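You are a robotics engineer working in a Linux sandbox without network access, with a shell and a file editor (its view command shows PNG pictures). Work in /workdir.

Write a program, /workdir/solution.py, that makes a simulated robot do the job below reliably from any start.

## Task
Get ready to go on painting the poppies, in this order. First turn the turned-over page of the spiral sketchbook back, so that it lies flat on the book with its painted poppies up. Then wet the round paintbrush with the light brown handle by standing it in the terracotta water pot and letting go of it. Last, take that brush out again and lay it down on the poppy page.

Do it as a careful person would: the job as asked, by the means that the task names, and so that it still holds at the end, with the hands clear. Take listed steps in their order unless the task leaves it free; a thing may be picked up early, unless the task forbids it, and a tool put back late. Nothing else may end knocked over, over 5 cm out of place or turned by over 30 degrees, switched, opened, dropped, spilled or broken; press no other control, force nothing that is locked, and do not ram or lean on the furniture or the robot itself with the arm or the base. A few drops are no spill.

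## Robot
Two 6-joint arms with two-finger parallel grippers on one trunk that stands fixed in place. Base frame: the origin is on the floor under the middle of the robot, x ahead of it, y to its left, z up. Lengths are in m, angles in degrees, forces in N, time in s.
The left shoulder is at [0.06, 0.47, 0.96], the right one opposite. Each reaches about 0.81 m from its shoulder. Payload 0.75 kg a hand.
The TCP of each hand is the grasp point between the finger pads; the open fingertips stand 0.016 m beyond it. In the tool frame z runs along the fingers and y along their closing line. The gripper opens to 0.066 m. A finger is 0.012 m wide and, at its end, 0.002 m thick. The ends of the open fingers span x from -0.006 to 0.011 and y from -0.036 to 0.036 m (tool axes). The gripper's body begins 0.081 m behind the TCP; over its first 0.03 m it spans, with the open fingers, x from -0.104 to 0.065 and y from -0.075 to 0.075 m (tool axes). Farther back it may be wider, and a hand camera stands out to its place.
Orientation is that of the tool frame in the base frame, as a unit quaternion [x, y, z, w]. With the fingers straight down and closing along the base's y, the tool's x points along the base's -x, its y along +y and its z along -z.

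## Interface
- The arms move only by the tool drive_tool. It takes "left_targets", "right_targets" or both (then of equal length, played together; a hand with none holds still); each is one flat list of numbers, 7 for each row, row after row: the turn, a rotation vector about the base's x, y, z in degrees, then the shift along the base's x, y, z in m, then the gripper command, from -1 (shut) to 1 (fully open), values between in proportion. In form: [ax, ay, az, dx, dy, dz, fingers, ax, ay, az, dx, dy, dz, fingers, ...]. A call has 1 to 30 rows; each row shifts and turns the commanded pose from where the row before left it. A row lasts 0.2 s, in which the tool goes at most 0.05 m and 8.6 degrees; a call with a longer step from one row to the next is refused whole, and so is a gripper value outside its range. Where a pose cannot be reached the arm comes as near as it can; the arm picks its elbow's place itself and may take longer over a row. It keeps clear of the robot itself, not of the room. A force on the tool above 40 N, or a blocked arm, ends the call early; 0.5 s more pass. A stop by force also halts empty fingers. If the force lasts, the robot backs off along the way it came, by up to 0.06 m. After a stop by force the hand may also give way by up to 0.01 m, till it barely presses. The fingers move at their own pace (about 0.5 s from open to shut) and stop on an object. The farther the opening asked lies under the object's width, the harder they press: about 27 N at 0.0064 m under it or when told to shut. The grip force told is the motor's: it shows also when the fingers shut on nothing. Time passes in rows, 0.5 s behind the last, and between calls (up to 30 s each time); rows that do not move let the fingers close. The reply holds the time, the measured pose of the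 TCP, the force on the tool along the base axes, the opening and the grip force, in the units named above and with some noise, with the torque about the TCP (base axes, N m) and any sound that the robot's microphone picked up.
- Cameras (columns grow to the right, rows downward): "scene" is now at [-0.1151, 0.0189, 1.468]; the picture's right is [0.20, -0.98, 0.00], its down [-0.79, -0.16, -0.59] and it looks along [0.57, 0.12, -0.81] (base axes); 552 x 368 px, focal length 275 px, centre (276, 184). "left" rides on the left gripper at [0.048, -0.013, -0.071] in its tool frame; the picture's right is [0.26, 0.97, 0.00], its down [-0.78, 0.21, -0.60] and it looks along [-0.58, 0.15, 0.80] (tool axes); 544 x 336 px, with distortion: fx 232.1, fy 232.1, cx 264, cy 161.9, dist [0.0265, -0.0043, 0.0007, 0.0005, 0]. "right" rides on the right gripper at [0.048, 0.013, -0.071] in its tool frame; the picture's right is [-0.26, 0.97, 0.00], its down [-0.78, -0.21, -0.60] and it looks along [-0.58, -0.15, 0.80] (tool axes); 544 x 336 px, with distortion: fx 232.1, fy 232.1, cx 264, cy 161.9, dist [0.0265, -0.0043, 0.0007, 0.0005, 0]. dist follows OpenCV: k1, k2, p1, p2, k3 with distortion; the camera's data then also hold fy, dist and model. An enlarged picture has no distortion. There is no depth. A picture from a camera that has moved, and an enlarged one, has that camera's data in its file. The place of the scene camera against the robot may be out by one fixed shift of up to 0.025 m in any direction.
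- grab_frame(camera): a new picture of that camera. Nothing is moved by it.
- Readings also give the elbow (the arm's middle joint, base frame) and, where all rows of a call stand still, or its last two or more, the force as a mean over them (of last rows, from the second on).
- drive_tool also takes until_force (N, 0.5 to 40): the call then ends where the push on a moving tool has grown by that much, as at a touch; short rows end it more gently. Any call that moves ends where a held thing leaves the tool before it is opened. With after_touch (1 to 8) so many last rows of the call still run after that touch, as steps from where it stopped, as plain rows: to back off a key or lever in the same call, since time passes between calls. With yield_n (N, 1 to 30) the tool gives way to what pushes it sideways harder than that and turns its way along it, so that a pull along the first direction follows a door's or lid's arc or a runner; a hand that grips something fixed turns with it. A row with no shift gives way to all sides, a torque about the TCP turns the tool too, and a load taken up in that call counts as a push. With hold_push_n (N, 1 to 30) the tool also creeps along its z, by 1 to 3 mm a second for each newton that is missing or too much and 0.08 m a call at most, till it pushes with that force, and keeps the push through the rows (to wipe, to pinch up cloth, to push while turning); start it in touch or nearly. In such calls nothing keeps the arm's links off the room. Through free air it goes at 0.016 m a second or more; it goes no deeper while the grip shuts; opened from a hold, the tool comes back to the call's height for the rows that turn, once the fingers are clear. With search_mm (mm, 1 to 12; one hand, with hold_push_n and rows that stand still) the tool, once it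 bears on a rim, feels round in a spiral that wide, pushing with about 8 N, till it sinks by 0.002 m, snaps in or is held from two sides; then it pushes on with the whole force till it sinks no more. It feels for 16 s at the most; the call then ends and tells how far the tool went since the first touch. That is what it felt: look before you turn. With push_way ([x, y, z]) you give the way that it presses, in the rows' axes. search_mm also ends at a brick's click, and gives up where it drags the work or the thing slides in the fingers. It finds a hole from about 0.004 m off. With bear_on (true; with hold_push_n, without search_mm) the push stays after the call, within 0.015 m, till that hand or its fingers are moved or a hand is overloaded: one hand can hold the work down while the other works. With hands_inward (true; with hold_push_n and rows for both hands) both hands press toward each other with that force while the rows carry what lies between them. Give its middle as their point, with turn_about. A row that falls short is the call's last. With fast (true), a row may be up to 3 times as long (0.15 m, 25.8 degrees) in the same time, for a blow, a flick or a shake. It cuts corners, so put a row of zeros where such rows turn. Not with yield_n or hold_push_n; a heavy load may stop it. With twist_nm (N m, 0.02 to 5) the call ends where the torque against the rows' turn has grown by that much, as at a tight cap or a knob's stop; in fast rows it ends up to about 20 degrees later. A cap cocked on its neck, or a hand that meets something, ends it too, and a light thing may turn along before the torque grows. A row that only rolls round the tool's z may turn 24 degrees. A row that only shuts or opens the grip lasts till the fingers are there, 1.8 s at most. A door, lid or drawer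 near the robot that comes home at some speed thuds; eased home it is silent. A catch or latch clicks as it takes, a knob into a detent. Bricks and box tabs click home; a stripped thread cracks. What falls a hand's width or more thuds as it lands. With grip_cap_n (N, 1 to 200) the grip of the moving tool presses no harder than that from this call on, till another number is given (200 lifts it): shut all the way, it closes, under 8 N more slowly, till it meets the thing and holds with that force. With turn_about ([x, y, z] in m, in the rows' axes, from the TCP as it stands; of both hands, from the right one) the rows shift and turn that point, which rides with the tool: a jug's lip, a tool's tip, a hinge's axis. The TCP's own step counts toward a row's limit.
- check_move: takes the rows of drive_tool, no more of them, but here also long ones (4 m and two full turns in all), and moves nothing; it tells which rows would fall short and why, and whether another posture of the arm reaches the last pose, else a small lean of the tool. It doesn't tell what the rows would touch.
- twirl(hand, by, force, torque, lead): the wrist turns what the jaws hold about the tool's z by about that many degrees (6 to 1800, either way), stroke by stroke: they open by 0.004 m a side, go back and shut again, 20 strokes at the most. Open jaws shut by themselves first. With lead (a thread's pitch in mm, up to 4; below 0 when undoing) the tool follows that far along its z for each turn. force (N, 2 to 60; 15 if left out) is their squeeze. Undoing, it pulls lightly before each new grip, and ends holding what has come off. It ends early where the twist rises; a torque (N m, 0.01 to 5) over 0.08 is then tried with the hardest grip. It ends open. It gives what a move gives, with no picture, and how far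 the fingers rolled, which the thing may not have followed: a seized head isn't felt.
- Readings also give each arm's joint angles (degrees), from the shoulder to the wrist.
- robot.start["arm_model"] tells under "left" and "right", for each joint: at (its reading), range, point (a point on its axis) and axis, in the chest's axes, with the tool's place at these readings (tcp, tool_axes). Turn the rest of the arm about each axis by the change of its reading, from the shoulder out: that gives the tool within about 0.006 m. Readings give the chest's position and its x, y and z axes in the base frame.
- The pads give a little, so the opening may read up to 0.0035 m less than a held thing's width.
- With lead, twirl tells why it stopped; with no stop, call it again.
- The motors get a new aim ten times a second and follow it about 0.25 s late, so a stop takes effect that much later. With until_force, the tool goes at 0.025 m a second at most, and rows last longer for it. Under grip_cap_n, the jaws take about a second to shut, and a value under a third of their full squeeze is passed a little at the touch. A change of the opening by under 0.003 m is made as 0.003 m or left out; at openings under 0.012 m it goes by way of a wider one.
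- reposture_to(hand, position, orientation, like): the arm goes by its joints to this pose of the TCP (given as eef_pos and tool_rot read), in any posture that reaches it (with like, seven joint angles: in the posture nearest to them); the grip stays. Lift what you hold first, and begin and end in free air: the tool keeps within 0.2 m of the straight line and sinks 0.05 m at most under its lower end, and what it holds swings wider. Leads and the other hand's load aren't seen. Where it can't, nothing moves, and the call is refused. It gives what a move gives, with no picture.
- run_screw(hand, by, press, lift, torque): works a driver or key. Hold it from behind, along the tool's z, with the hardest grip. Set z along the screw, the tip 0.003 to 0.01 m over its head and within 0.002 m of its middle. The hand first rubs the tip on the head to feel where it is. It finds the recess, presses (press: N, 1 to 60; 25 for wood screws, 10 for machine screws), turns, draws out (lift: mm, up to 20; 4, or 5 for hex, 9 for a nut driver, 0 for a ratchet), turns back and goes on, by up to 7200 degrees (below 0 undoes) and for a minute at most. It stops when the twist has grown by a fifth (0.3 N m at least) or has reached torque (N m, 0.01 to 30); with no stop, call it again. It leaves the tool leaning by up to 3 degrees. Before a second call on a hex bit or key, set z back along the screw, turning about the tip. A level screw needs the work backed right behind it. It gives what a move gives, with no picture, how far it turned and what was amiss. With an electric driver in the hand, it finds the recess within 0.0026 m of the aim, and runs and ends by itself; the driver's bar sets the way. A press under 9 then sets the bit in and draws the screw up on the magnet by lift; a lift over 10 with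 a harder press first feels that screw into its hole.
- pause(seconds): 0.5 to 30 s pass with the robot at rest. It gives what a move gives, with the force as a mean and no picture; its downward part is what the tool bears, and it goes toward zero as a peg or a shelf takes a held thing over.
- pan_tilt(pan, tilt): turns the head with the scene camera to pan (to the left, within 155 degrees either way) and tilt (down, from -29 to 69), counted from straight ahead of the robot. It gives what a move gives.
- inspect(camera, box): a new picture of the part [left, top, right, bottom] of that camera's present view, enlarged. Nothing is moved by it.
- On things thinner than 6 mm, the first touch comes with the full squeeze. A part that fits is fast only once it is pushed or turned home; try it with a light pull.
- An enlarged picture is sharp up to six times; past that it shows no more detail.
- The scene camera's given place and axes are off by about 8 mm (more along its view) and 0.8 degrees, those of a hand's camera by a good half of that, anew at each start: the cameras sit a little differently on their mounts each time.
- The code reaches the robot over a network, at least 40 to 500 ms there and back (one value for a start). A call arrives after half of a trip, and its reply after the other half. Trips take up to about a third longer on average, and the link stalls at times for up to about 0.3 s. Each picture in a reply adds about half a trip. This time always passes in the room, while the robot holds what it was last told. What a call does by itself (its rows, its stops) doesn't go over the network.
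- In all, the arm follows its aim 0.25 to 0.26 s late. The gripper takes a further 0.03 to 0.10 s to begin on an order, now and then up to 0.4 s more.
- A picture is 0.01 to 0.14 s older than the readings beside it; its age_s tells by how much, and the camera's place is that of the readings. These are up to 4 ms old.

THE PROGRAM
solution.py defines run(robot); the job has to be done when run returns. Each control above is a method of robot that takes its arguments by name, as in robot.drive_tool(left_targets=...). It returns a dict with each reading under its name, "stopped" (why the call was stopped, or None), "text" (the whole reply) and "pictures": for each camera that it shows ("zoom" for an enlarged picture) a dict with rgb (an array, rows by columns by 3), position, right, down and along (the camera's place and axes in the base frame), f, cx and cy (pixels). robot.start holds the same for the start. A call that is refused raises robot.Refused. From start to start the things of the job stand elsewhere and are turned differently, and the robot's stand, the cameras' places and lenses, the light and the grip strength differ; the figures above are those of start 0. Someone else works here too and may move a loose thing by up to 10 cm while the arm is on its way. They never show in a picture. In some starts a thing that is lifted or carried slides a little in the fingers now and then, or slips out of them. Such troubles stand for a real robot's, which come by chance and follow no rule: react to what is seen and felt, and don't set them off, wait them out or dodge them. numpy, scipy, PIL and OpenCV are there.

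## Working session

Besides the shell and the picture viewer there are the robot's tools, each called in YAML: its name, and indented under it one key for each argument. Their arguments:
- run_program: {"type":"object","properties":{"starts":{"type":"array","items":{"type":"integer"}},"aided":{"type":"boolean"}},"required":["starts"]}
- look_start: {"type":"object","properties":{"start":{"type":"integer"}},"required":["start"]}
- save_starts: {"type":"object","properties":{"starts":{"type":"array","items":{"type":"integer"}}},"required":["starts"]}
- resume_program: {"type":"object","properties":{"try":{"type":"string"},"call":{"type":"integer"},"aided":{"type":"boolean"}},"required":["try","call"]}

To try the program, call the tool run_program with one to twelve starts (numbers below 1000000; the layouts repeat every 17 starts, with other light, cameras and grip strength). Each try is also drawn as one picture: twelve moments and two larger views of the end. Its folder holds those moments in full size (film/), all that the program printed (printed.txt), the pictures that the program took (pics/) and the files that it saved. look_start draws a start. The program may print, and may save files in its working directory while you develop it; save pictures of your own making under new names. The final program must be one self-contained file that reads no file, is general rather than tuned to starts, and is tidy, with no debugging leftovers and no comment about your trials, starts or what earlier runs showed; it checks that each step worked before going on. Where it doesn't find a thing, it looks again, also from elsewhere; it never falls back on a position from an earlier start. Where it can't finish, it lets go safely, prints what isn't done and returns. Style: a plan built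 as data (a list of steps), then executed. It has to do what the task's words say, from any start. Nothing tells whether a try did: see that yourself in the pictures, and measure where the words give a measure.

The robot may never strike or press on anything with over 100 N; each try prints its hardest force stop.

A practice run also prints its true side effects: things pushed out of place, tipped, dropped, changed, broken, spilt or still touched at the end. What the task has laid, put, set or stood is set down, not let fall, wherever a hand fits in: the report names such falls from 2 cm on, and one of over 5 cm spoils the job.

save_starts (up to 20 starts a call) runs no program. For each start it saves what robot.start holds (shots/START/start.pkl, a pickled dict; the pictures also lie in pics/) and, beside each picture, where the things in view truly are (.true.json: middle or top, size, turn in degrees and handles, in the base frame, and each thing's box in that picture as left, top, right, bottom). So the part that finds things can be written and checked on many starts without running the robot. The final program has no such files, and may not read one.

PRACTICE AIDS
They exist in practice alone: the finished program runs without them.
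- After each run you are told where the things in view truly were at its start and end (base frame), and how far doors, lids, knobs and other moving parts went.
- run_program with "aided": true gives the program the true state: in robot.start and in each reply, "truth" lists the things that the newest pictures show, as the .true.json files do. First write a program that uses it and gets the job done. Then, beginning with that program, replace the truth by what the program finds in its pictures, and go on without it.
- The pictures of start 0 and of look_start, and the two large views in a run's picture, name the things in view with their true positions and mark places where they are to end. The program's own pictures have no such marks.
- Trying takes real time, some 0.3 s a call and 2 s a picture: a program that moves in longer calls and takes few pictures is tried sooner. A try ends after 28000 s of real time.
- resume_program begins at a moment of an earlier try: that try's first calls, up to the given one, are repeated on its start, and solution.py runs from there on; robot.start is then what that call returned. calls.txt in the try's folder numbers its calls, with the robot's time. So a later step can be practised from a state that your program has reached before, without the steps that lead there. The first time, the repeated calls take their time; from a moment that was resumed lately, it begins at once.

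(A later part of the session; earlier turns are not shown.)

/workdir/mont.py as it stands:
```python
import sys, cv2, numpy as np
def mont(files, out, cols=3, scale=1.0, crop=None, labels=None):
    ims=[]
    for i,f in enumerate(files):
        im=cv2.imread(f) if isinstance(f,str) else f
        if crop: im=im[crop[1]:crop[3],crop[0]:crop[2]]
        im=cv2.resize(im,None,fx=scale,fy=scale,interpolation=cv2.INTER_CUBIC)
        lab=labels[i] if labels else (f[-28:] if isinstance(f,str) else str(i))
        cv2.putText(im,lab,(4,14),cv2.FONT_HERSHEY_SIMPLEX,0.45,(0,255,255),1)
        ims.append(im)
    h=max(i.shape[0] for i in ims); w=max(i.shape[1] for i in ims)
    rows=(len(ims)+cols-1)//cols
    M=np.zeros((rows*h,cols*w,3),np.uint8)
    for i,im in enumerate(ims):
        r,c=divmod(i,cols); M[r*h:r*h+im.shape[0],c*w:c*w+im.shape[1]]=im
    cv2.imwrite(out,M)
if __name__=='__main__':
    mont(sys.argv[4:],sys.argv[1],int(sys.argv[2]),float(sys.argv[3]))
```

```bash
cd /workdir && cat src/e_job.py; cat dev_tail.py; cat build.py; cat dev.py
```

```text
# ---------------------------------------------------------------- the job

AREA = (0.2, 1.15), (-0.75, 0.45)  # the part of the room that is searched
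REST = {"left": (np.array([0.28, 0.48, 1.12]), tool()), "right": (np.array([0.24, -0.5, 1.12]), tool())}
# Poses from which the hand camera sees much of the table; the heights count from the table.
LOOKOUTS = [(np.array(place), tool(*turns)) for place, turns in (
    ([0.42, -0.42, 0.25], (0, 0, 0)), ([0.58, -0.36, 0.21], (-15, 20, 0)), ([0.55, -0.33, 0.2], (0, 15, -60)),
    ([0.62, -0.22, 0.19], (55, 35, -120)), ([0.47, -0.22, 0.19], (0, 5, 80)), ([0.48, -0.15, 0.21], (-20, 25, 0)))]


def above(height):
    """A test of whether the whole hand stays above a height."""
    return lambda poses: carried(poses, np.vstack([PALM, FINGERTIP]))[..., 2].min() > height


class Job:
    """What is known of the room, and the steps of the job with their checks."""

    def __init__(self, robot):
        self.left, self.arm = Arm(robot, "left"), Arm(robot, "right")
        self.eyes = Eyes(robot, self.arm)
        self.table = self.room = None
        self.brush = None  # where it was last seen, while it is not in the hand
        self.hold = None  # the brush in the tool frame, while it is in the hand

    # -- moving

    def go(self, pose, arm=None):
        arm = arm or self.arm
        held = [self.hold.points] if self.hold and arm is self.arm else []
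        tall = self.brush.points if self.standing and not self.hold else np.zeros((1, 3))

        def clear(poses):
            swept = carried(poses, np.vstack([PALM, finger_points(FULL_OPENING), *held]))
            return (self.room.gap(swept) > 0.03 and not self.room.hits(swept - 0.015 * UP)
                    and np.linalg.norm(swept[..., None, :] - tall, axis=-1).min() > 0.025)

        arm.travel(pose, clear if self.room else above(self.table + 0.15))

    def best(self, options, width, what, arm=None, **settings):
        usable = self.room.usable(arm or self.arm, options, width, **settings)
        if not usable:
            raise Trouble(f"the arm finds no way to {what}")
        return usable[0].poses

    def approach(self, plan, look, arm=None):
        """Go to where the planned poses begin, look from there, and plan anew until the plan stays."""
        arm, poses = arm or self.arm, plan()
        for _ in range(3):
            self.go(poses[0], arm)
            arm.settle(poses[0], within=0.004)
            look()
            poses = plan()
            if apart(arm.pose, poses[0]) < 0.025:
                return poses
        raise Trouble("things do not stay where they are")

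    # -- looking

    @property
    def standing(self):
        return self.brush is not None and self.brush.way[2] > 0.5

    def overhead_of(self, view, centre, radius):
        return Overhead([view], [(middle - radius, middle + radius) for middle in centre[:2]], self.table)

    def overheads(self):
        """Views of the whole table: the scene camera's, then the hand camera's from here and there."""
        self.go(REST["right"])
        yield Overhead(self.eyes.scene_tiles(AREA, self.table), AREA, self.table)
        for pose in LOOKOUTS:
            self.go(shifted(pose, self.table * UP))
            yield Overhead([self.eyes.hand()], AREA, self.table)

    def look_over_table(self):
        """Find the book, the pot and the brush anew, with the empty hand out of the way."""
        self.arm.open_to(FULL_OPENING)
        whole = book = pot = brush = None
        for overhead in self.overheads():
            whole, book, pot = whole or overhead, book or find_book(overhead), pot or find_pot(overhead)
            if book and pot:
                self.room = Room(whole, book, pot)
                brush = self.find_brush(overhead, overhead is whole)
            if brush:
                self.brush = brush
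                return
        raise Trouble(f"the {'brush' if book and pot else 'pot' if book else 'sketchbook'} is not to be seen")

    def find_brush(self, overhead, from_scene):
        """The brush, lying anywhere in the overhead view or standing in the pot; None if it does not show."""
        lying, lying_score = find_lying(overhead, self.table + Brush.RADIUS)[0]
        view = self.eyes.scene(self.room.pot.foot + Pot.HEIGHT * UP, 0.12) if from_scene else self.eyes.hand()
        standing, standing_score = fit_standing([view], self.room.pot)
        if max(lying_score - 0.35, standing_score - 0.25) < 0:
            return None
        if standing_score - 0.25 > lying_score - 0.35:
            return standing
        height = self.room.surface(lying.middle) + Brush.RADIUS
        lying = Brush.lying(overhead.on_plane(overhead.project(lying.middle), height), bearing(lying.way))
        return fit_lying([overhead], lying, 0.002)[0]

    def look_at_book(self):
        middle = self.room.book.point(0.05 if self.room.book.angle else 0.11, 0)
        book = find_book(self.overhead_of(self.eyes.scene(middle, 0.28), middle, 0.4))
        if book is None:
            raise Trouble("the sketchbook is not where it was")
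        self.room.book = book

    def look_at_pot(self):
        middle = self.room.pot.foot + 0.08 * UP
        view = self.eyes.scene(middle, 0.17)
        pot = find_pot(self.overhead_of(view, middle, 0.3))
        if pot is None:
            raise Trouble("the pot is not where it was")
        self.room.pot = pot

    def look_at_brush(self):
        if self.standing:
            self.look_at_pot()
        views = [self.eyes.hand(), self.eyes.scene(self.brush.at(0.1), 0.1)]
        brush, score = fit_standing(views, self.room.pot) if self.standing else fit_lying(views, self.brush, 0.006)
        if score < 0.3:
            raise Trouble("the brush is not where it was")
        self.brush = brush

    def look_at_hold(self):
        views = [self.eyes.hand(), self.eyes.scene(self.hold.in_base(self.arm.pose).middle, 0.11)]
        hold, score = fit_held(views, self.arm.pose, self.hold)
        if score > 0.3:
            self.hold = hold
        self.check_hold()

    # -- handling the brush

    def pinch(self):
        """Shut the fingers on the brush, which brings it into the plane between them."""
        self.arm.open_to(0.0)
        seen = self.brush.in_tool(self.arm.pose)
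        self.hold = Brush(seen.tip * [1, 0, 1], unit(seen.way * [1, 0, 1]))
        self.check_hold()

    def pick_up(self, hover, down):
        self.arm.open_to(BRUSH_OPENING)
        self.arm.touch_down(down)
        self.pinch()
        self.arm.follow([hover])

    def let_go(self, width):
        self.brush, self.hold = self.hold.in_base(self.arm.pose), None
        self.arm.open_to(width)

    def put_down(self, hover, down):
        self.arm.touch_down(down)
        self.check_hold()
        self.let_go(BRUSH_OPENING)
        self.brush = Brush.lying(np.r_[self.brush.middle[:2], self.room.surface(self.brush.middle) + Brush.RADIUS],
                                 bearing(self.brush.way))
        self.arm.follow([hover])

    def take(self, lying_grasps):
        """Take the brush out of the pot or, with one of those grasps, from where it lies."""
        if not self.standing:
            self.arm.open_to(FULL_OPENING)
            return self.pick_up(*self.approach(
                lambda: self.best(lying_grasps(self.brush), BRUSH_OPENING, "take the brush"), self.look_at_brush))
        _, grasp, *out = self.approach(
            lambda: self.best(standing_grasps(self.brush, self.room.pot), POT_OPENING, "take the brush"), self.look_at_brush)
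        self.arm.open_to(POT_OPENING)
        self.arm.follow([grasp])
        self.arm.settle(grasp)
        self.pinch()
        self.arm.follow(out)

    # -- the steps

    def make_way(self):
        for arm in (self.left, self.arm):
            arm.travel(REST[arm.side], above(min(arm.pose[0][2], REST[arm.side][0][2]) - 0.05))

    def survey(self):
        """Measure the table's height and the errors of the arm and the cameras."""
        for pan, tilt, self.table in ((-8, 45, 0.75), (0, 40, 0.8), (-15, 50, 0.7)):
            self.go(REST["right"])
            self.eyes.aim_head(pan, tilt)
            overhead = Overhead(self.eyes.scene_tiles(AREA, self.table), AREA, self.table)
            book = find_book(overhead)
            if book is None:
                continue
            beside = overhead.points - book.hinge
            marks = Marks(overhead, (np.abs(beside @ book.along) < 0.2) & (beside @ heading(book.yaw) < 0.25))
            sightings = []
            for pose in LOOKOUTS:
                self.go(shifted(pose, self.table * UP))
                self.arm.wait(0.5)
                view = self.eyes.hand()
                found = marks.locate(view)
                DEV["log"]("marks", found and len(found[0]))  # DEV
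                if found:
                    sightings.append(Sighting(view, self.arm.joints, self.arm.reading, *found))
            height = self.eyes.calibrate(sightings, self.table) if len(sightings) >= 4 else None
            DEV["log"]("table", height, self.arm.offsets)  # DEV
            if height:
                self.table = height
                return
        raise Trouble("the cameras do not agree on the table")

    def raise_page(self):
        if self.room.book.angle == 0:
            return
        self.left.open_to(0.0)
        _, under, *arc = self.approach(
            lambda: self.best(page_lifts(self.room.book), 0.0, "raise the page", self.left, caution=0),
            self.look_at_book, self.left)
        self.left.follow([under, *arc], step=0.015)
        self.left.settle(arc[-1])
        self.room.book = self.room.book._replace(angle=RAISED)

    def lower_page(self):
        if self.room.book.angle == 0:
            return
        hover, astride, *sweep, away = self.best(page_sweeps(self.room.book), FULL_OPENING, "turn the page", caution=0)
        self.go(hover)
        self.arm.settle(hover)
        self.arm.follow([astride])
        self.arm.follow(sweep[:-2], step=0.015)
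        self.arm.follow([shifted(sweep[-1], 0.01 * UP)], step=0.01)
        self.arm.settle(sweep[-1])
        self.arm.nudge(away[0] - sweep[-1][0], step=0.004)
        self.room.book = self.room.book._replace(angle=0.0)
        self.arm.nudge(0.05 * UP - 0.02 * self.room.book.along, step=0.02)
        self.go(REST["left"], self.left)

    def check_page(self):
        self.look_over_table()
        if self.room.book.angle != 0:
            raise Trouble("the poppies do not show on the book")

    def ready_brush(self):
        """Lay the brush down so that its handle can be taken, unless it lies so already."""
        def plan():
            option = restings(self.arm, self.room, self.brush)
            if option is None:
                raise Trouble("the arm finds no way to lay the brush ready")
            return option.poses

        if self.standing or self.room.usable(self.arm, handle_grasps(self.brush), BRUSH_OPENING):
            return
        poses = self.approach(plan, self.look_at_brush)
        self.pick_up(*poses[:2])
        self.go(poses[2])
        self.put_down(*poses[2:])

    def take_for_pot(self):
        self.take(handle_grasps)

    def check_hold(self):
        if not 0.0008 < self.arm.width < 0.012:
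            self.hold = None
            raise Trouble("the brush is not in the hand")

    def stand_brush(self):
        def look():
            self.look_at_hold()
            self.look_at_pot()

        over, inside, leaning = self.approach(
            lambda: self.best(dips(self.room.pot, self.hold, self.eyes.wide.pos), POT_OPENING, "put the brush in the pot"), look)
        self.arm.follow([over, shifted(inside, 0.012 * UP), shifted(leaning, 0.008 * UP)], step=0.015)
        self.arm.settle(leaning)
        self.check_hold()
        self.let_go(POT_OPENING)
        self.arm.follow([shifted(leaning, -0.05 * leaning[1][:, 2])])
        self.arm.open_to(FULL_OPENING)
        self.arm.wait(2.0)

    def take_for_page(self):
        self.take(lying_grasps)

    def lay_brush(self):
        def look():
            self.look_at_hold()
            self.look_at_book()

        self.put_down(*self.approach(
            lambda: self.best(layings(self.hold, page_spots(self.room.book)), BRUSH_OPENING, "lay the brush down"), look))

    def check_laid(self):
        self.check_page()
        if self.standing or not self.room.book.covers(self.brush.points, -0.005).all():
            raise Trouble("the brush does not lie on the page")

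    # -- after trouble

    def free_hand(self):
        """Back off upward and, if the brush is in the hand, lay it on the bare table."""
        if not self.room:
            return
        if not self.hold or self.arm.width < 0.0008:
            self.hold = None
            self.arm.open_to(max(self.arm.width, BRUSH_OPENING))
            return
        self.arm.nudge(0.1 * UP, step=0.02)
        spots = sorted(free_spots(self.room, self.arm.pose[0]), key=lambda entry: -entry[0])[:400]
        hover, down = self.best(layings(self.hold, spots), BRUSH_OPENING, "lay the brush down")
        self.go(hover)
        self.put_down(hover, down)


# What is done, the check that it worked, and how many steps to go back if it did not.
Step = namedtuple("Step", "name act check back", defaults=(None, 0))

PLAN = [
    Step("move the hands out of the view", Job.make_way),
    Step("bring the cameras into line with the arm", Job.survey, Job.look_over_table),
    Step("raise the poppy page with the left hand", Job.raise_page),
    Step("bring the page down with the right hand", Job.lower_page, Job.check_page, back=1),
    Step("lay the brush ready to be taken by its handle", Job.ready_brush),
    Step("take the brush by its handle", Job.take_for_pot, Job.check_hold, back=1),
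    Step("stand the brush in the pot and let go of it", Job.stand_brush, Job.look_at_brush, back=2),
    Step("take the brush out again", Job.take_for_page, Job.check_hold),
    Step("lay the brush on the poppy page", Job.lay_brush, Job.check_laid, back=1),
]
MOST_TROUBLES = 3


def run(robot):
    job, at, troubles = Job(robot), 0, 0
    while at < len(PLAN):
        step = PLAN[at]
        try:
            DEV["log"]("==", step.name)  # DEV
            step.act(job)
            if step.check:
                step.check(job)
            at += 1
        except (Trouble, robot.Refused) as trouble:
            print(f"Could not {step.name}: {trouble}")
            at, troubles = at - step.back, troubles + 1
            job.free_hand()
            if troubles > MOST_TROUBLES:
                print("Not done: " + "; ".join(step.name for step in PLAN[at:]))
                return
            if job.room:
                job.look_over_table()
    print("Done: the page is turned back, and the wetted brush lies on it.")


DEV = {"log": lambda *a: None}  # DEV

# ---------------------------------------------------------------- development recorder
import pickle, traceback, time as _time
np.set_printoptions(precision=1, suppress=True, linewidth=220)
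_LOG, _REC, _NOW = [], [], {"t": 0.0, "truth": None, "n": 0}
def _log(*a):
    _LOG.append("%6.1f #%-3d " % (_NOW["t"], _NOW["n"]) + " ".join("%.4f" % x if isinstance(x, float) else str(x) for x in a))
DEV["log"] = _log
def _pack(x):
    if isinstance(x, View):
        d = {k: v for k, v in x.__dict__.items() if k not in ("tone", "things", "points", "rgb")}
        return ("View", type(x).__name__, d, cv2.imencode(".png", np.clip(x.rgb, 0, 255).astype(np.uint8))[1])
    if isinstance(x, (Brush, Book, Pot)): return ("nt", type(x).__name__, tuple(x))
    if isinstance(x, list): return [_pack(i) for i in x]
    if isinstance(x, tuple): return ("tuple", [_pack(i) for i in x])
    return x
def _say(r):
    if isinstance(r, Brush): return "mid %s az %.1f el %.1f" % (r.middle * 1000, bearing(r.way), np.degrees(np.arcsin(r.way[2])))
    if isinstance(r, Book): return "hinge %s yaw %.1f ang %.1f %s" % (r.hinge * 1000, r.yaw, r.angle, DEV.get("book"))
    if isinstance(r, Pot): return "foot %s %s" % (r.foot * 1000, DEV.get("pot"))
    if isinstance(r, list): return _say(r[0]) + " rivals " + str([round(x[1], 3) for x in r[1:3]])
    if isinstance(r, tuple): return "%s score %.3f" % (_say(r[0]), r[1])
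    return "%s %s %s" % (r, DEV.get("book"), DEV.get("pot"))
_DEPTH = [0]
def _wrap(name):
    f = globals()[name]
    def g(*a):
        _DEPTH[0] += 1
        try: r = f(*a)
        finally: _DEPTH[0] -= 1
        if not _DEPTH[0]:
            _REC.append((name, _NOW["t"], _pack(list(a)), _pack(r), _NOW["truth"]))
            _log(name, "[%d]" % (len(_REC) - 1), _say(r), DEV["held"] * [1, 1000, 1000, 1000] if name == "fit_held" else "")
        return r
    globals()[name] = g
for _n in ("find_book", "find_pot", "find_lying", "fit_lying", "fit_standing", "fit_held"): _wrap(_n)
class _Robot:
    def __init__(self, robot): self._r = robot; self.start = robot.start; self.Refused = robot.Refused; self._last = {}
    def __getattr__(self, name):
        f = getattr(self._r, name)
        def g(**k):
            r = f(**k); _NOW["n"] += 1
            _NOW["t"] = r.get("clock", _NOW["t"])
            if r.get("truth"):
                _NOW["truth"] = {t["name"]: t for t in r["truth"] if t["name"] in ("poppy page", "round paintbrush", "terracotta water pot", "sketchbook")}
                for n, t in _NOW["truth"].items():
                    s = "%s %s %s %s" % (t["centre"], t.get("yaw"), t.get("tilt"), t.get("now", ""))
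                    if self._last.get(n) != s: self._last[n] = s; _log("    TRUTH", n, s)
            if "heard" in r.get("text", ""): _log("    HEARD", r["text"][r["text"].index("heard"):][:60].split("\n")[0])
            if name == "drive_tool":
                odd = [l for l in r.get("text", "").split("\n") if not l.startswith(("clock", "left_", "right_", "chest", "head", "truth", "heard"))]
                if odd and (odd != self._last.get("odd") or "short" in str(odd)): _log("    TEXT", str(odd)[:400])
                self._last["odd"] = odd
            if r.get("stopped"): _log("    STOPPED", r["stopped"])
            return r
        return g
def _after(cls, name, say):
    f = getattr(cls, name)
    def g(self, *a, **k):
        r = f(self, *a, **k); _log(" ", self.side[0], name, say(self, *a)); return r
    setattr(cls, name, g)
_after(Arm, "open_to", lambda s, w: "%.0f -> %.1f" % (w * 1000, s.width * 1000))
_after(Arm, "settle", lambda s, p: "miss %s turn %.1f lead %s q %s" % ((p[0] - s.pose[0]) * 1000, norm(spin_between(p[1], s.pose[1])), (s.aim[0] - s.reading[0]) * 1000, s.joints.round()))
_after(Arm, "follow", lambda s, p: "miss %s w %.1f F %s" % ((p[-1][0] - s.pose[0]) * 1000, s.width * 1000, s.force))
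_LAG = []
_play0 = Arm._play
def _play1(self, aims, *a, **k):
    before = self.aim, self.reading, self.joints
    aims = list(aims)
    try: return _play0(self, aims, *a, **k)
    finally: _LAG.append((self.side, _NOW["t"], before, aims, self.reading, self.joints, self.force, self.width))
Arm._play = _play1
_cal0 = Eyes.calibrate
def _cal1(self, sightings, height):
    _REC.append(("calibrate", _NOW["t"], _pack([self.wide, [tuple(s) for s in sightings], height]), None, _NOW["truth"]))
    return _cal0(self, sightings, height)
Eyes.calibrate = _cal1
_run, _print = run, print
def print(*a): _log("PRINT", *a); _print(*a)
def run(robot):
    try: _run(_Robot(robot))
    except BaseException: _log(traceback.format_exc()); raise
    finally:
        open("log.txt", "w").write("\n".join(_LOG) + "\n"); pickle.dump(_REC, open("rec.pkl", "wb"))
        pickle.dump(({k: v for k, v in robot.start.items() if k != "pictures"}, _LAG), open("lag.pkl", "wb"))
"""python3 build.py [dev]: joins src/ into solution.py."""
import sys,glob
text='\n'.join(open(f).read() for f in sorted(glob.glob('/workdir/src/*.py')))
if len(sys.argv)>1: text+=open('/workdir/dev_tail.py').read()
else: text=''.join(l for l in text.splitlines(True) if not l.rstrip().endswith('# DEV')).rstrip()+'\n'
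compile(text,'solution.py','exec'); open('/workdir/solution.py','w').write(text); print(len(text.splitlines()),'lines')
"""Offline helpers: load the program's parts and the logged surveys."""
import pickle, time, types, glob, os
import numpy as np, cv2
from PIL import Image
from mont import mont
def source(parts=None):
    files=sorted(glob.glob('/workdir/src/*.py'))
    if parts: files=[f for f in files if os.path.basename(f)[0] in parts]
    return '\n'.join(open(f).read() for f in files)
def load_src(g,parts=None):
    exec(compile(source(parts),'joined','exec'),g)
    open('/tmp/joined.py','w').write(source(parts))
STARTS=[0,1,3,4,5,6,7,9,10,12,13,16]
def mkview(g,d):
    v=g['View'].__new__(g['View']); v.__dict__.update(d); return v
def survey(g,s,run='006'):
    d=pickle.load(open(f'/workdir/runs/{run}_start{s}/log.pkl','rb'))
    robot=types.SimpleNamespace(start=d['start'])
    arm=g['Arm'](robot,'right'); eyes=g['Eyes'](robot,arm); eyes.wide=mkview(g,d['wide'])
    tiles=[mkview(g,t) for t in d['tiles']]; hands=[(mkview(g,v),j,r) for v,j,r in d['hands']]
    truth={t['name']:t for t in d['start'].get('truth',[])} if isinstance(d['start'].get('truth'),list) else d['start'].get('truth')
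    return arm,eyes,tiles,hands,truth
def show(ims,out='view/a.png',cols=3,scale=1.0,labels=None):
    def c(i):
        i=np.asarray(i)
        if i.dtype==bool: i=i*255
        i=np.clip(i,0,255).astype(np.uint8)
        return np.ascontiguousarray(np.dstack([i]*3) if i.ndim==2 else i[...,::-1])
    mont([c(i) for i in ims],'/workdir/'+out,cols,scale,labels=[str(l) for l in labels] if labels is not None else None)
AREA=((0.25,1.15),(-0.75,0.35))
def calibrated(g,s):
    arm,eyes,tiles,hands,truth=survey(g,s)
    eyes.errors,h=pickle.load(open('/workdir/cal.pkl','rb'))[s]; arm.offsets=eyes.errors[:6]
    tiles=[eyes.place_scene(t) for t in tiles]; hv=[eyes.place_hand(v,j) for v,j,r in hands]
    return arm,eyes,tiles,hv,truth,h
def crop(view,centre,half,size=400,draw=None):
    """A square crop round a 3-D point, with 3-D points drawn."""
    c=view.project(np.array(centre)); r=half*view.f[0]/np.linalg.norm(np.array(centre)-view.pos); k=size/(2*r)
    M=np.array([[k,0,size/2-k*c[0]],[0,k,size/2-k*c[1]]])
    im=cv2.warpAffine(view.rgb,M,(size,size),flags=cv2.INTER_CUBIC)
    if draw is not None:
        for p in view.project(np.array(draw).reshape(-1,3)):
            q=(p*k+M[:,2]); cv2.circle(im,(int(q[0]*16),int(q[1]*16)),16,(0,255,0),-1,cv2.LINE_AA,4)
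    return im
def best_view(views,p):
    def m(v):
        q=v.project(np.array(p)); h,w=v.rgb.shape[:2]; return min(q[0],q[1],w-q[0],h-q[1])
    return max(views,key=m)
def unpack(g,x):
    if isinstance(x,tuple) and len(x) and isinstance(x[0],str):
        if x[0]=='View':
            v=g[x[1]].__new__(g[x[1]]); v.__dict__.update(x[2]); v.rgb=cv2.imdecode(x[3],-1)
            if x[1]=='Overhead':
                v.rgb=v.rgb.astype(np.float32); v.points=v.on_plane(np.indices(v.rgb.shape[:2])[::-1].transpose(1,2,0),v.height)
            return v
        if x[0]=='nt': return g[x[1]](*x[2])
        if x[0]=='tuple': return tuple(unpack(g,i) for i in x[1])
    if isinstance(x,list): return [unpack(g,i) for i in x]
    return x
def records(g,run,name=None):
    R=pickle.load(open(f'/workdir/runs/{run}/rec.pkl','rb'))
    return [(i,n,unpack(g,a),unpack(g,r),t) for i,(n,_,a,r,t) in enumerate(R) if name is None or n==name]
```

```bash
cd /workdir && grep -v "  down \|marks" runs/011_start10/log.txt | cut -c1-220 | tail -95
```

```text
 271.3 #136 find_book [22] None [0.35, 0.36, 0.32, 0.21] [0.92, 0.92, 0.16] 
 271.3 #136 PRINT Could not lay the brush on the poppy page: the sketchbook is not where it was
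 276.0 #137     TRUTH round paintbrush [0.589, -0.025, 0.899] 150.0 92 
 283.7 #138     TRUTH round paintbrush [0.527, -0.187, 0.907] -49.0 50 
 290.5 #139     TRUTH round paintbrush [0.598, -0.214, 0.81] 104.0 89 
 292.0 #140     TRUTH round paintbrush [0.6, -0.214, 0.781] 104.0 89 
 292.0 #140   r follow miss [ 2.9  1.  -4.1] w 2.8 F [-0.4 -0.5  4.2]
 293.2 #141     TRUTH round paintbrush [0.602, -0.211, 0.77] 104.0 90 
 294.4 #142     TRUTH round paintbrush [0.602, -0.212, 0.763] 104.0 90 
 295.6 #143     TRUTH round paintbrush [0.603, -0.212, 0.761] 104.0 90 
 296.8 #144     TRUTH round paintbrush [0.603, -0.212, 0.76] 104.0 90 
 298.0 #145     TRUTH round paintbrush [0.603, -0.212, 0.761] 104.0 91 
 299.2 #146     TRUTH round paintbrush [0.604, -0.212, 0.761] 104.0 91 
 301.6 #147     TRUTH round paintbrush [0.604, -0.212, 0.754] 104.0 90 
 301.6 #147   r open_to 22 -> 22.0
 303.5 #148   r follow miss [ 9.6  6.9 19.6] w 22.0 F [-2.6 -2.4 -8.6]
 305.2 #149   r open_to 66 -> 65.8
 311.8 #156 find_book [23] hinge [524.4  74.9 760.8] yaw -60.8 ang 0.0 [0.41, 0.42, 0.33, 0.83] 
 311.8 #156 find_pot [24] foot [ 594.9 -351.5  749.8] [0.98, 0.17, 0.12] 
 311.8 #156 find_lying [25] mid [ 595.8 -202.8  753.3] az -164.4 el 0.0 score 0.461 rivals [0.301, 0.209] 
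 311.8 #157 fit_standing [26] mid [ 566.8 -384.7  838.6] az 155.7 el 75.9 score 0.109 
 311.8 #157 fit_lying [27] mid [ 595.8 -202.8  753.3] az -164.4 el 0.0 score 0.461 
 311.8 #157 == take the brush out again
 321.7 #158   r open_to 66 -> 65.8
 328.4 #160   r settle miss [ 0.2 -0.4 -0.6] turn 0.4 lead [2.2 4.5 2.8] q [27. 48. 61. -4. 52. 15.]
 328.4 #162 fit_lying [28] mid [ 596.6 -203.8  753.3] az -166.0 el 0.0 score 0.753 
 331.6 #163   r open_to 22 -> 22.0
 333.3 #164   r follow miss [ 2.4  1.2 -3.3] w 22.0 F [4.6 2.2 4.3]
 339.6 #169     TRUTH round paintbrush [0.605, -0.211, 0.754] 104.0 90 
 339.6 #169   r open_to 0 -> 5.6
 341.3 #170     TRUTH round paintbrush [0.592, -0.215, 0.786] 104.0 88 
 341.3 #170   r follow miss [10.4  3.2 27.2] w 5.6 F [ 2.8  1.7 -8.2]
 341.3 #170 == lay the brush on the poppy page
 344.7 #171     TRUTH round paintbrush [0.541, -0.057, 0.816] 164.0 90 
 346.0 #172     TRUTH round paintbrush [0.544, -0.053, 0.819] 164.0 90 
 346.0 #172   r settle miss [0.2 0.2 0.4] turn 0.8 lead [2.6 3.9 2.7] q [ 41.  56.  46.   2.  57. -34.]
 346.0 #174 fit_held [29] mid [13.6 -1.1 17.5] az 0.0 el -18.7 score 0.514 [ 0.6  2.9 -5.7 -1.1]
 346.0 #175     TRUTH round paintbrush [0.544, -0.053, 0.818] 164.0 90 
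 346.0 #175 find_book [30] hinge [566.6  88.6 760.8] yaw 116.6 ang 0.0 [0.44, 0.24, 0.25, 0.28] 
 346.0 #175 PRINT Could not lay the brush on the poppy page: the arm finds no way to lay the brush down
 350.7 #176     TRUTH round paintbrush [0.545, -0.051, 0.917] 165.0 90 
 354.4 #177     TRUTH round paintbrush [0.51, -0.095, 0.787] 150.0 89 
 355.7 #178     TRUTH round paintbrush [0.515, -0.092, 0.781] 149.0 91 
 355.7 #178   r follow miss [ 2.7  0.8 -2.9] w 5.6 F [5.9 4.5 3.9]
 356.8 #179     TRUTH round paintbrush [0.515, -0.092, 0.769] 149.0 91 
 358.2 #180     TRUTH round paintbrush [0.517, -0.09, 0.769] 149.0 91 
 359.3 #181     TRUTH round paintbrush [0.519, -0.089, 0.769] 149.0 91 
 360.4 #182     TRUTH round paintbrush [0.521, -0.088, 0.769] 149.0 91 
 361.6 #183     TRUTH round paintbrush [0.521, -0.087, 0.769] 149.0 91 
 362.9 #184     TRUTH round paintbrush [0.522, -0.087, 0.769] 149.0 90 
 367.9 #188     TRUTH round paintbrush [0.521, -0.088, 0.769] 149.0 90 
 367.9 #188     STOPPED stopped in row 1 (right hand): the force on the tool passed its limit at 40 N (the readings are from after the stop); the commanded pose is now the measured one
 367.9 #188 Traceback (most recent call last):
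  File "solution.py", line 1467, in run
    step.act(job)
    ~~~~~~~~^^^^^
  File "solution.py", line 1419, in lay_brush
    self.put_down(*self.approach(
                   ~~~~~~~~~~~~~^
        lambda: self.best(layings(self.hold, page_spots(self.room.book)), BRUSH_OPENING, "lay the brush down"), look))
        ^^^^^^^^^^^^^^^^^^^^^^^^^^^^^^^^^^^^^^^^^^^^^^^^^^^^^^^^^^^^^^^^^^^^^^^^^^^^^^^^^^^^^^^^^^^^^^^^^^^^^^^^^^^^^
  File "solution.py", line 1188, in approach
    poses = plan()
  File "solution.py", line 1420, in <lambda>
    lambda: self.best(layings(self.hold, page_spots(self.room.book)), BRUSH_OPENING, "lay the brush down"), look))
            ~~~~~~~~~^^^^^^^^^^^^^^^^^^^^^^^^^^^^^^^^^^^^^^^^^^^^^^^^^^^^^^^^^^^^^^^^^^^^^^^^^^^^^^^^^^^^^
  File "solution.py", line 1178, in best
    raise Trouble(f"the arm finds no way to {what}")
<run_path>.Trouble: the arm finds no way to lay the brush down

During handling of the above exception, another exception occurred:

Traceback (most recent call last):
  File "solution.py", line 1562, in run
    try: _run(_Robot(robot))
         ~~~~^^^^^^^^^^^^^^^
  File "solution.py", line 1474, in run
    job.free_hand()
    ~~~~~~~~~~~~~^^
  File "solution.py", line 1441, in free_hand
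    self.put_down(hover, down)
    ~~~~~~~~~~~~~^^^^^^^^^^^^^
  File "solution.py", line 1288, in put_down
    self.arm.touch_down(down)
    ~~~~~~~~~~~~~~~~~~~^^^^^^
  File "solution.py", line 249, in touch_down
    self._play([(self.aim[0] + [0.6 * miss[0], 0.6 * miss[1], -step], spin(0.4 * twist) @ self.aim[1])], still=0)
    ~~~~~~~~~~^^^^^^^^^^^^^^^^^^^^^^^^^^^^^^^^^^^^^^^^^^^^^^^^^^^^^^^^^^^^^^^^^^^^^^^^^^^^^^^^^^^^^^^^^^^^^^^^^^^
  File "solution.py", line 1551, in _play1
    try: return _play0(self, aims, *a, **k)
                ~~~~~~^^^^^^^^^^^^^^^^^^^^^
  File "solution.py", line 204, in _play
    raise Trouble(f"the {self.side} arm was stopped: {reply['stopped']}")
<run_path>.Trouble: the right arm was stopped: stopped in row 1 (right hand): the force on the tool passed its limit at 40 N (the readings are from after the stop); the commanded pose is now the measured one
```

```bash
cd /workdir && ls runs/012_start7 runs/011_start13; sed -n 1,80p runs/012_start7/calls.txt | cut -c1-260
```

```text
runs/011_start13:
calls.txt
film
film.png
lag.pkl
log.txt
pics
printed.txt
rec.pkl
solution.py

runs/012_start7:
calls.txt
film
film.png
lag.pkl
log.txt
pics
printed.txt
rec.pkl
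solution.py
1 4.2 s drive_tool
2 6.5 s drive_tool
3 8.1 s drive_tool
4 9.3 s pan_tilt
5 9.4 s grab_frame
6 9.5 s inspect
7 9.7 s inspect
8 9.8 s inspect
9 9.9 s inspect
10 10.1 s inspect
11 10.2 s inspect
12 13.7 s drive_tool
13 14.8 s pause
14 14.8 s grab_frame
15 18.0 s drive_tool
16 19.1 s pause
17 19.1 s grab_frame
18 23.5 s drive_tool
19 24.6 s pause
20 24.7 s grab_frame
21 30.9 s drive_tool
22 32.0 s pause
23 32.1 s grab_frame
24 39.3 s drive_tool
25 43.7 s drive_tool
26 44.8 s pause
27 44.9 s grab_frame
28 49.0 s drive_tool
29 50.1 s pause
30 50.2 s grab_frame
31 52.5 s drive_tool
32 56.7 s drive_tool
33 56.8 s inspect
34 57.0 s inspect
35 57.1 s inspect
36 57.2 s inspect
37 57.4 s inspect
38 57.5 s inspect
39 61.1 s inspect
40 68.8 s drive_tool
41 69.8 s drive_tool
42 69.8 s grab_frame
43 70.0 s inspect
44 72.6 s drive_tool
45 73.8 s drive_tool
46 74.6 s drive_tool
47 75.4 s drive_tool
48 76.2 s drive_tool
49 77.0 s drive_tool
50 77.7 s drive_tool
51 78.5 s drive_tool
52 79.7 s drive_tool
53 81.1 s drive_tool
54 87.7 s drive_tool
55 90.9 s drive_tool
56 92.3 s drive_tool
57 93.1 s drive_tool
58 93.9 s drive_tool
59 94.7 s drive_tool
60 95.5 s drive_tool
61 96.2 s drive_tool
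62 97.0 s drive_tool
63 98.6 s drive_tool
64 100.0 s drive_tool
65 101.5 s drive_tool
```

```bash
cd /workdir && cat t21.py; python3 t21.py 012_start7 0 102 | cut -c1-200
```

```text
from t20 import *
import sys
S=samples(sys.argv[1])
for t,Q,q0,q,_,kin in S[int(sys.argv[2]):int(sys.argv[3])]:
    print('%6.1f'%t,'n%2d'%(len(Q)-1),'daim',(Q[-1]-Q[max(len(Q)-3,0)]).round(1),'dq',(q-q0).round(1),'lag',(Q[-1]-q).round(2),'q',q.round())
   6.5 n 8 daim [-5.2 -4.   3.3  0.   0.7 -5.2] dq [-32.2 -23.6  19.2   0.5   3.9 -31.9] lag [ 0.95 -0.48  0.46 -0.37  0.07  0.75] q [-10. -31. 107.   0. 104. -10.]
   8.1 n 4 daim [ 0.4 -0.3  0.3 -0.2  0.   0.4] dq [-0.8 -0.   0.   0.5 -0.  -0.6] lag [ 1.78 -0.44  0.41 -0.86  0.1   1.34] q [-11. -32. 107.   1. 104. -11.]
  13.7 n 9 daim [ 2.7  4.8 -1.1 -0.1 -3.6  2.7] dq [ 19.1  32.5  -6.5  -0.5 -25.9  18.6] lag [ 0.12  0.84 -1.42 -0.35  0.63  0.19] q [  8.   1. 101.   0.  78.   8.]
  18.0 n 7 daim [ 1.6  4.6 -4.7 -2.4 -3.4  5.4] dq [  7.7  23.  -21.7 -11.8 -17.8  26.8] lag [ 0.19  0.3  -1.62  0.    0.96  0.28] q [ 16.  24.  79. -11.  60.  34.]
  23.5 n14 daim [ 0.2 -0.2  0.2  0.5  0.1 -6.3] dq [  1.7  -0.1   3.    7.1   1.3 -75.4] lag [ 0.43 -1.74 -0.25 -0.83  0.1   0.55] q [ 17.  24.  82.  -4.  62. -41.]
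  30.9 n23 daim [ 0.   0.6 -0.8  1.5 -0.5 -6.1] dq [   0.2   12.6  -16.5   29.6   -7.7 -126.8] lag [ 0.   -0.4   0.62  1.12 -2.28 -1.45] q [  17.   37.   65.   25.   54. -168.]
  43.7 n48 daim [ 0.3 -0.3  0.3 -0.6  0.4  6.1] dq [ 15.3 -10.9  14.7 -28.9  18.2 281.7] lag [-0.38 -2.14  0.3   0.92 -0.34 -0.78] q [ 33.  26.  80.  -4.  72. 114.]
  49.0 n 8 daim [ 2.1  0.4 -1.2 -3.4 -0.4 -7. ] dq [ 12.9   1.8  -5.8 -21.   -2.4 -41. ] lag [-0.08  0.49 -1.47  0.57  0.3  -0.8 ] q [ 46.  27.  74. -25.  70.  73.]
  56.7 n17 daim [-3.7 -4.   2.3  1.6  2.4 -5.5] dq [-55.2 -58.7  33.3  23.9  34.9 -82.7] lag [ 0.36 -0.86  0.58 -0.28  0.22  0.04] q [ -9. -31. 107.  -1. 105. -10.]
  68.8 n27 daim [ 1.1  3.3 -2.1 -0.  -1.2 -6. ] dq [  28.7   81.8  -52.7   -0.6  -27.  -150.7] lag [-0.04 -0.33  0.53  0.26 -2.48 -0.33] q [  19.   51.   55.   -1.   78. -161.]
  69.8 n 1 daim [-0.   0.3 -0.7  0.2 -1.  -0.2] dq [ 0.   0.9 -1.4  0.2 -0.5 -0.4] lag [-0.08 -0.88  1.26  0.19 -2.95 -0.15] q [  19.   52.   53.   -1.   77. -161.]
  73.8 n 2 daim [ 0.   2.7  2.8 -0.2 -4.1 -0.2] dq [-0.   2.9  1.7  0.1 -3.6 -0.2] lag [-0.09 -1.13  2.46  0.08 -3.16 -0.23] q [  19.   55.   55.   -1.   73. -161.]
  74.6 n 1 daim [-0.   0.8  1.   0.  -2.5 -0.1] dq [-0.   0.5  1.5 -0.1 -2.8 -0. ] lag [-0.14 -0.79  1.93  0.18 -2.87 -0.28] q [  19.   55.   56.   -1.   70. -161.]
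  75.4 n 1 daim [-0.   0.4  0.4  0.1 -1.1 -0.1] dq [ 0.   0.2  0.5  0.1 -1.2 -0. ] lag [-0.18 -0.62  1.79  0.17 -2.79 -0.35] q [  19.   55.   57.   -1.   69. -161.]
  76.2 n 1 daim [-0.   0.2  0.2  0.  -0.6 -0.1] dq [ 0.   0.3  0.2 -0.  -0.5  0. ] lag [-0.24 -0.71  1.87  0.25 -2.86 -0.47] q [  19.   55.   57.   -1.   69. -161.]
  77.0 n 1 daim [-0.1  0.1  0.2  0.1 -0.5 -0.1] dq [-0.1  0.   0.1  0.1 -0.2 -0.1] lag [-0.23 -0.63  1.95  0.19 -3.14 -0.47] q [  19.   55.   57.   -1.   69. -161.]
  77.7 n 1 daim [-0.   0.1  0.1  0.  -0.4 -0.1] dq [0. 0. 0. 0. 0. 0.] lag [-0.25 -0.49  2.09  0.2  -3.55 -0.52] q [  19.   55.   57.   -1.   69. -161.]
  78.5 n 1 daim [-0.   0.1  0.1  0.  -0.4 -0.1] dq [-0.  -0.3  0.6 -0.  -0.7  0. ] lag [-0.28 -0.08  1.65  0.21 -3.3  -0.58] q [  19.   55.   58.   -1.   68. -161.]
  81.1 n 3 daim [ 0.2 -3.2 -1.8  0.   5.3  0.3] dq [ 0.3 -1.7 -3.2 -0.1  9.5  0.7] lag [-0.08 -3.36  1.02  0.22 -1.85 -0.21] q [  19.   53.   55.   -1.   77. -161.]
  90.9 n42 daim [ 0.1  3.7  0.4  0.  -0.2  6.1] dq [  4.8 -12.1  16.9  -0.6  -9.2 244.9] lag [-0.39  1.03 -1.13  0.86  0.38 -0.73] q [24. 41. 72. -2. 68. 84.]
  92.3 n 3 daim [-0.3  3.2 -0.   0.6 -3.  -0.5] dq [ 0.   3.6  1.6  0.1 -4.8  0.1] lag [-0.41  1.08 -1.36  0.78  0.17 -0.81] q [24. 45. 73. -2. 63. 84.]
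  93.1 n 1 daim [-0.2  1.9 -0.7  0.3 -1.2 -0.3] dq [-0.1  1.8  0.   0.  -1.1 -0. ] lag [-0.49  1.16 -2.11  1.08  0.07 -1.14] q [24. 47. 73. -2. 62. 84.]
  93.9 n 1 daim [-0.1  0.9 -0.9  0.3 -0.3 -0.3] dq [-0.1  1.1 -1.3  0.3  0.  -0.4] lag [-0.52  0.99 -1.74  1.06 -0.23 -1.05] q [24. 48. 72. -1. 62. 83.]
  94.7 n 1 daim [-0.1  0.3 -0.1  0.2 -0.4 -0.2] dq [-0.   0.2 -0.1  0.  -1.1 -0. ] lag [-0.57  1.   -1.71  1.24  0.46 -1.19] q [24. 48. 72. -1. 61. 83.]
  95.5 n 1 daim [-0.1  0.1  0.3  0.2 -0.2 -0.1] dq [-0.1  0.   0.   0.2 -0.1 -0.2] lag [-0.57  1.05 -1.5   1.22  0.38 -1.16] q [24. 48. 72. -1. 61. 83.]
  96.2 n 1 daim [-0.   0.1  0.2  0.1 -0.2 -0.1] dq [-0.1  0.  -0.1  0.3  0.1 -0.2] lag [-0.5   1.1  -1.17  1.03  0.11 -0.99] q [24. 48. 72. -1. 61. 83.]
  97.0 n 1 daim [ 0.   0.1  0.3 -0.  -0.2  0. ] dq [ 0.  0.  0. -0. -0.  0.] lag [-0.5   1.18 -0.9   1.01 -0.09 -0.97] q [24. 48. 72. -1. 61. 83.]
 100.0 n 3 daim [ 0.  -3.7 -1.2 -0.   5.3  0. ] dq [ 0.2 -3.8 -0.1 -0.9  7.   0.6] lag [-0.23 -1.99 -1.37  0.92  0.69 -0.55] q [24. 44. 72. -2. 67. 84.]
```

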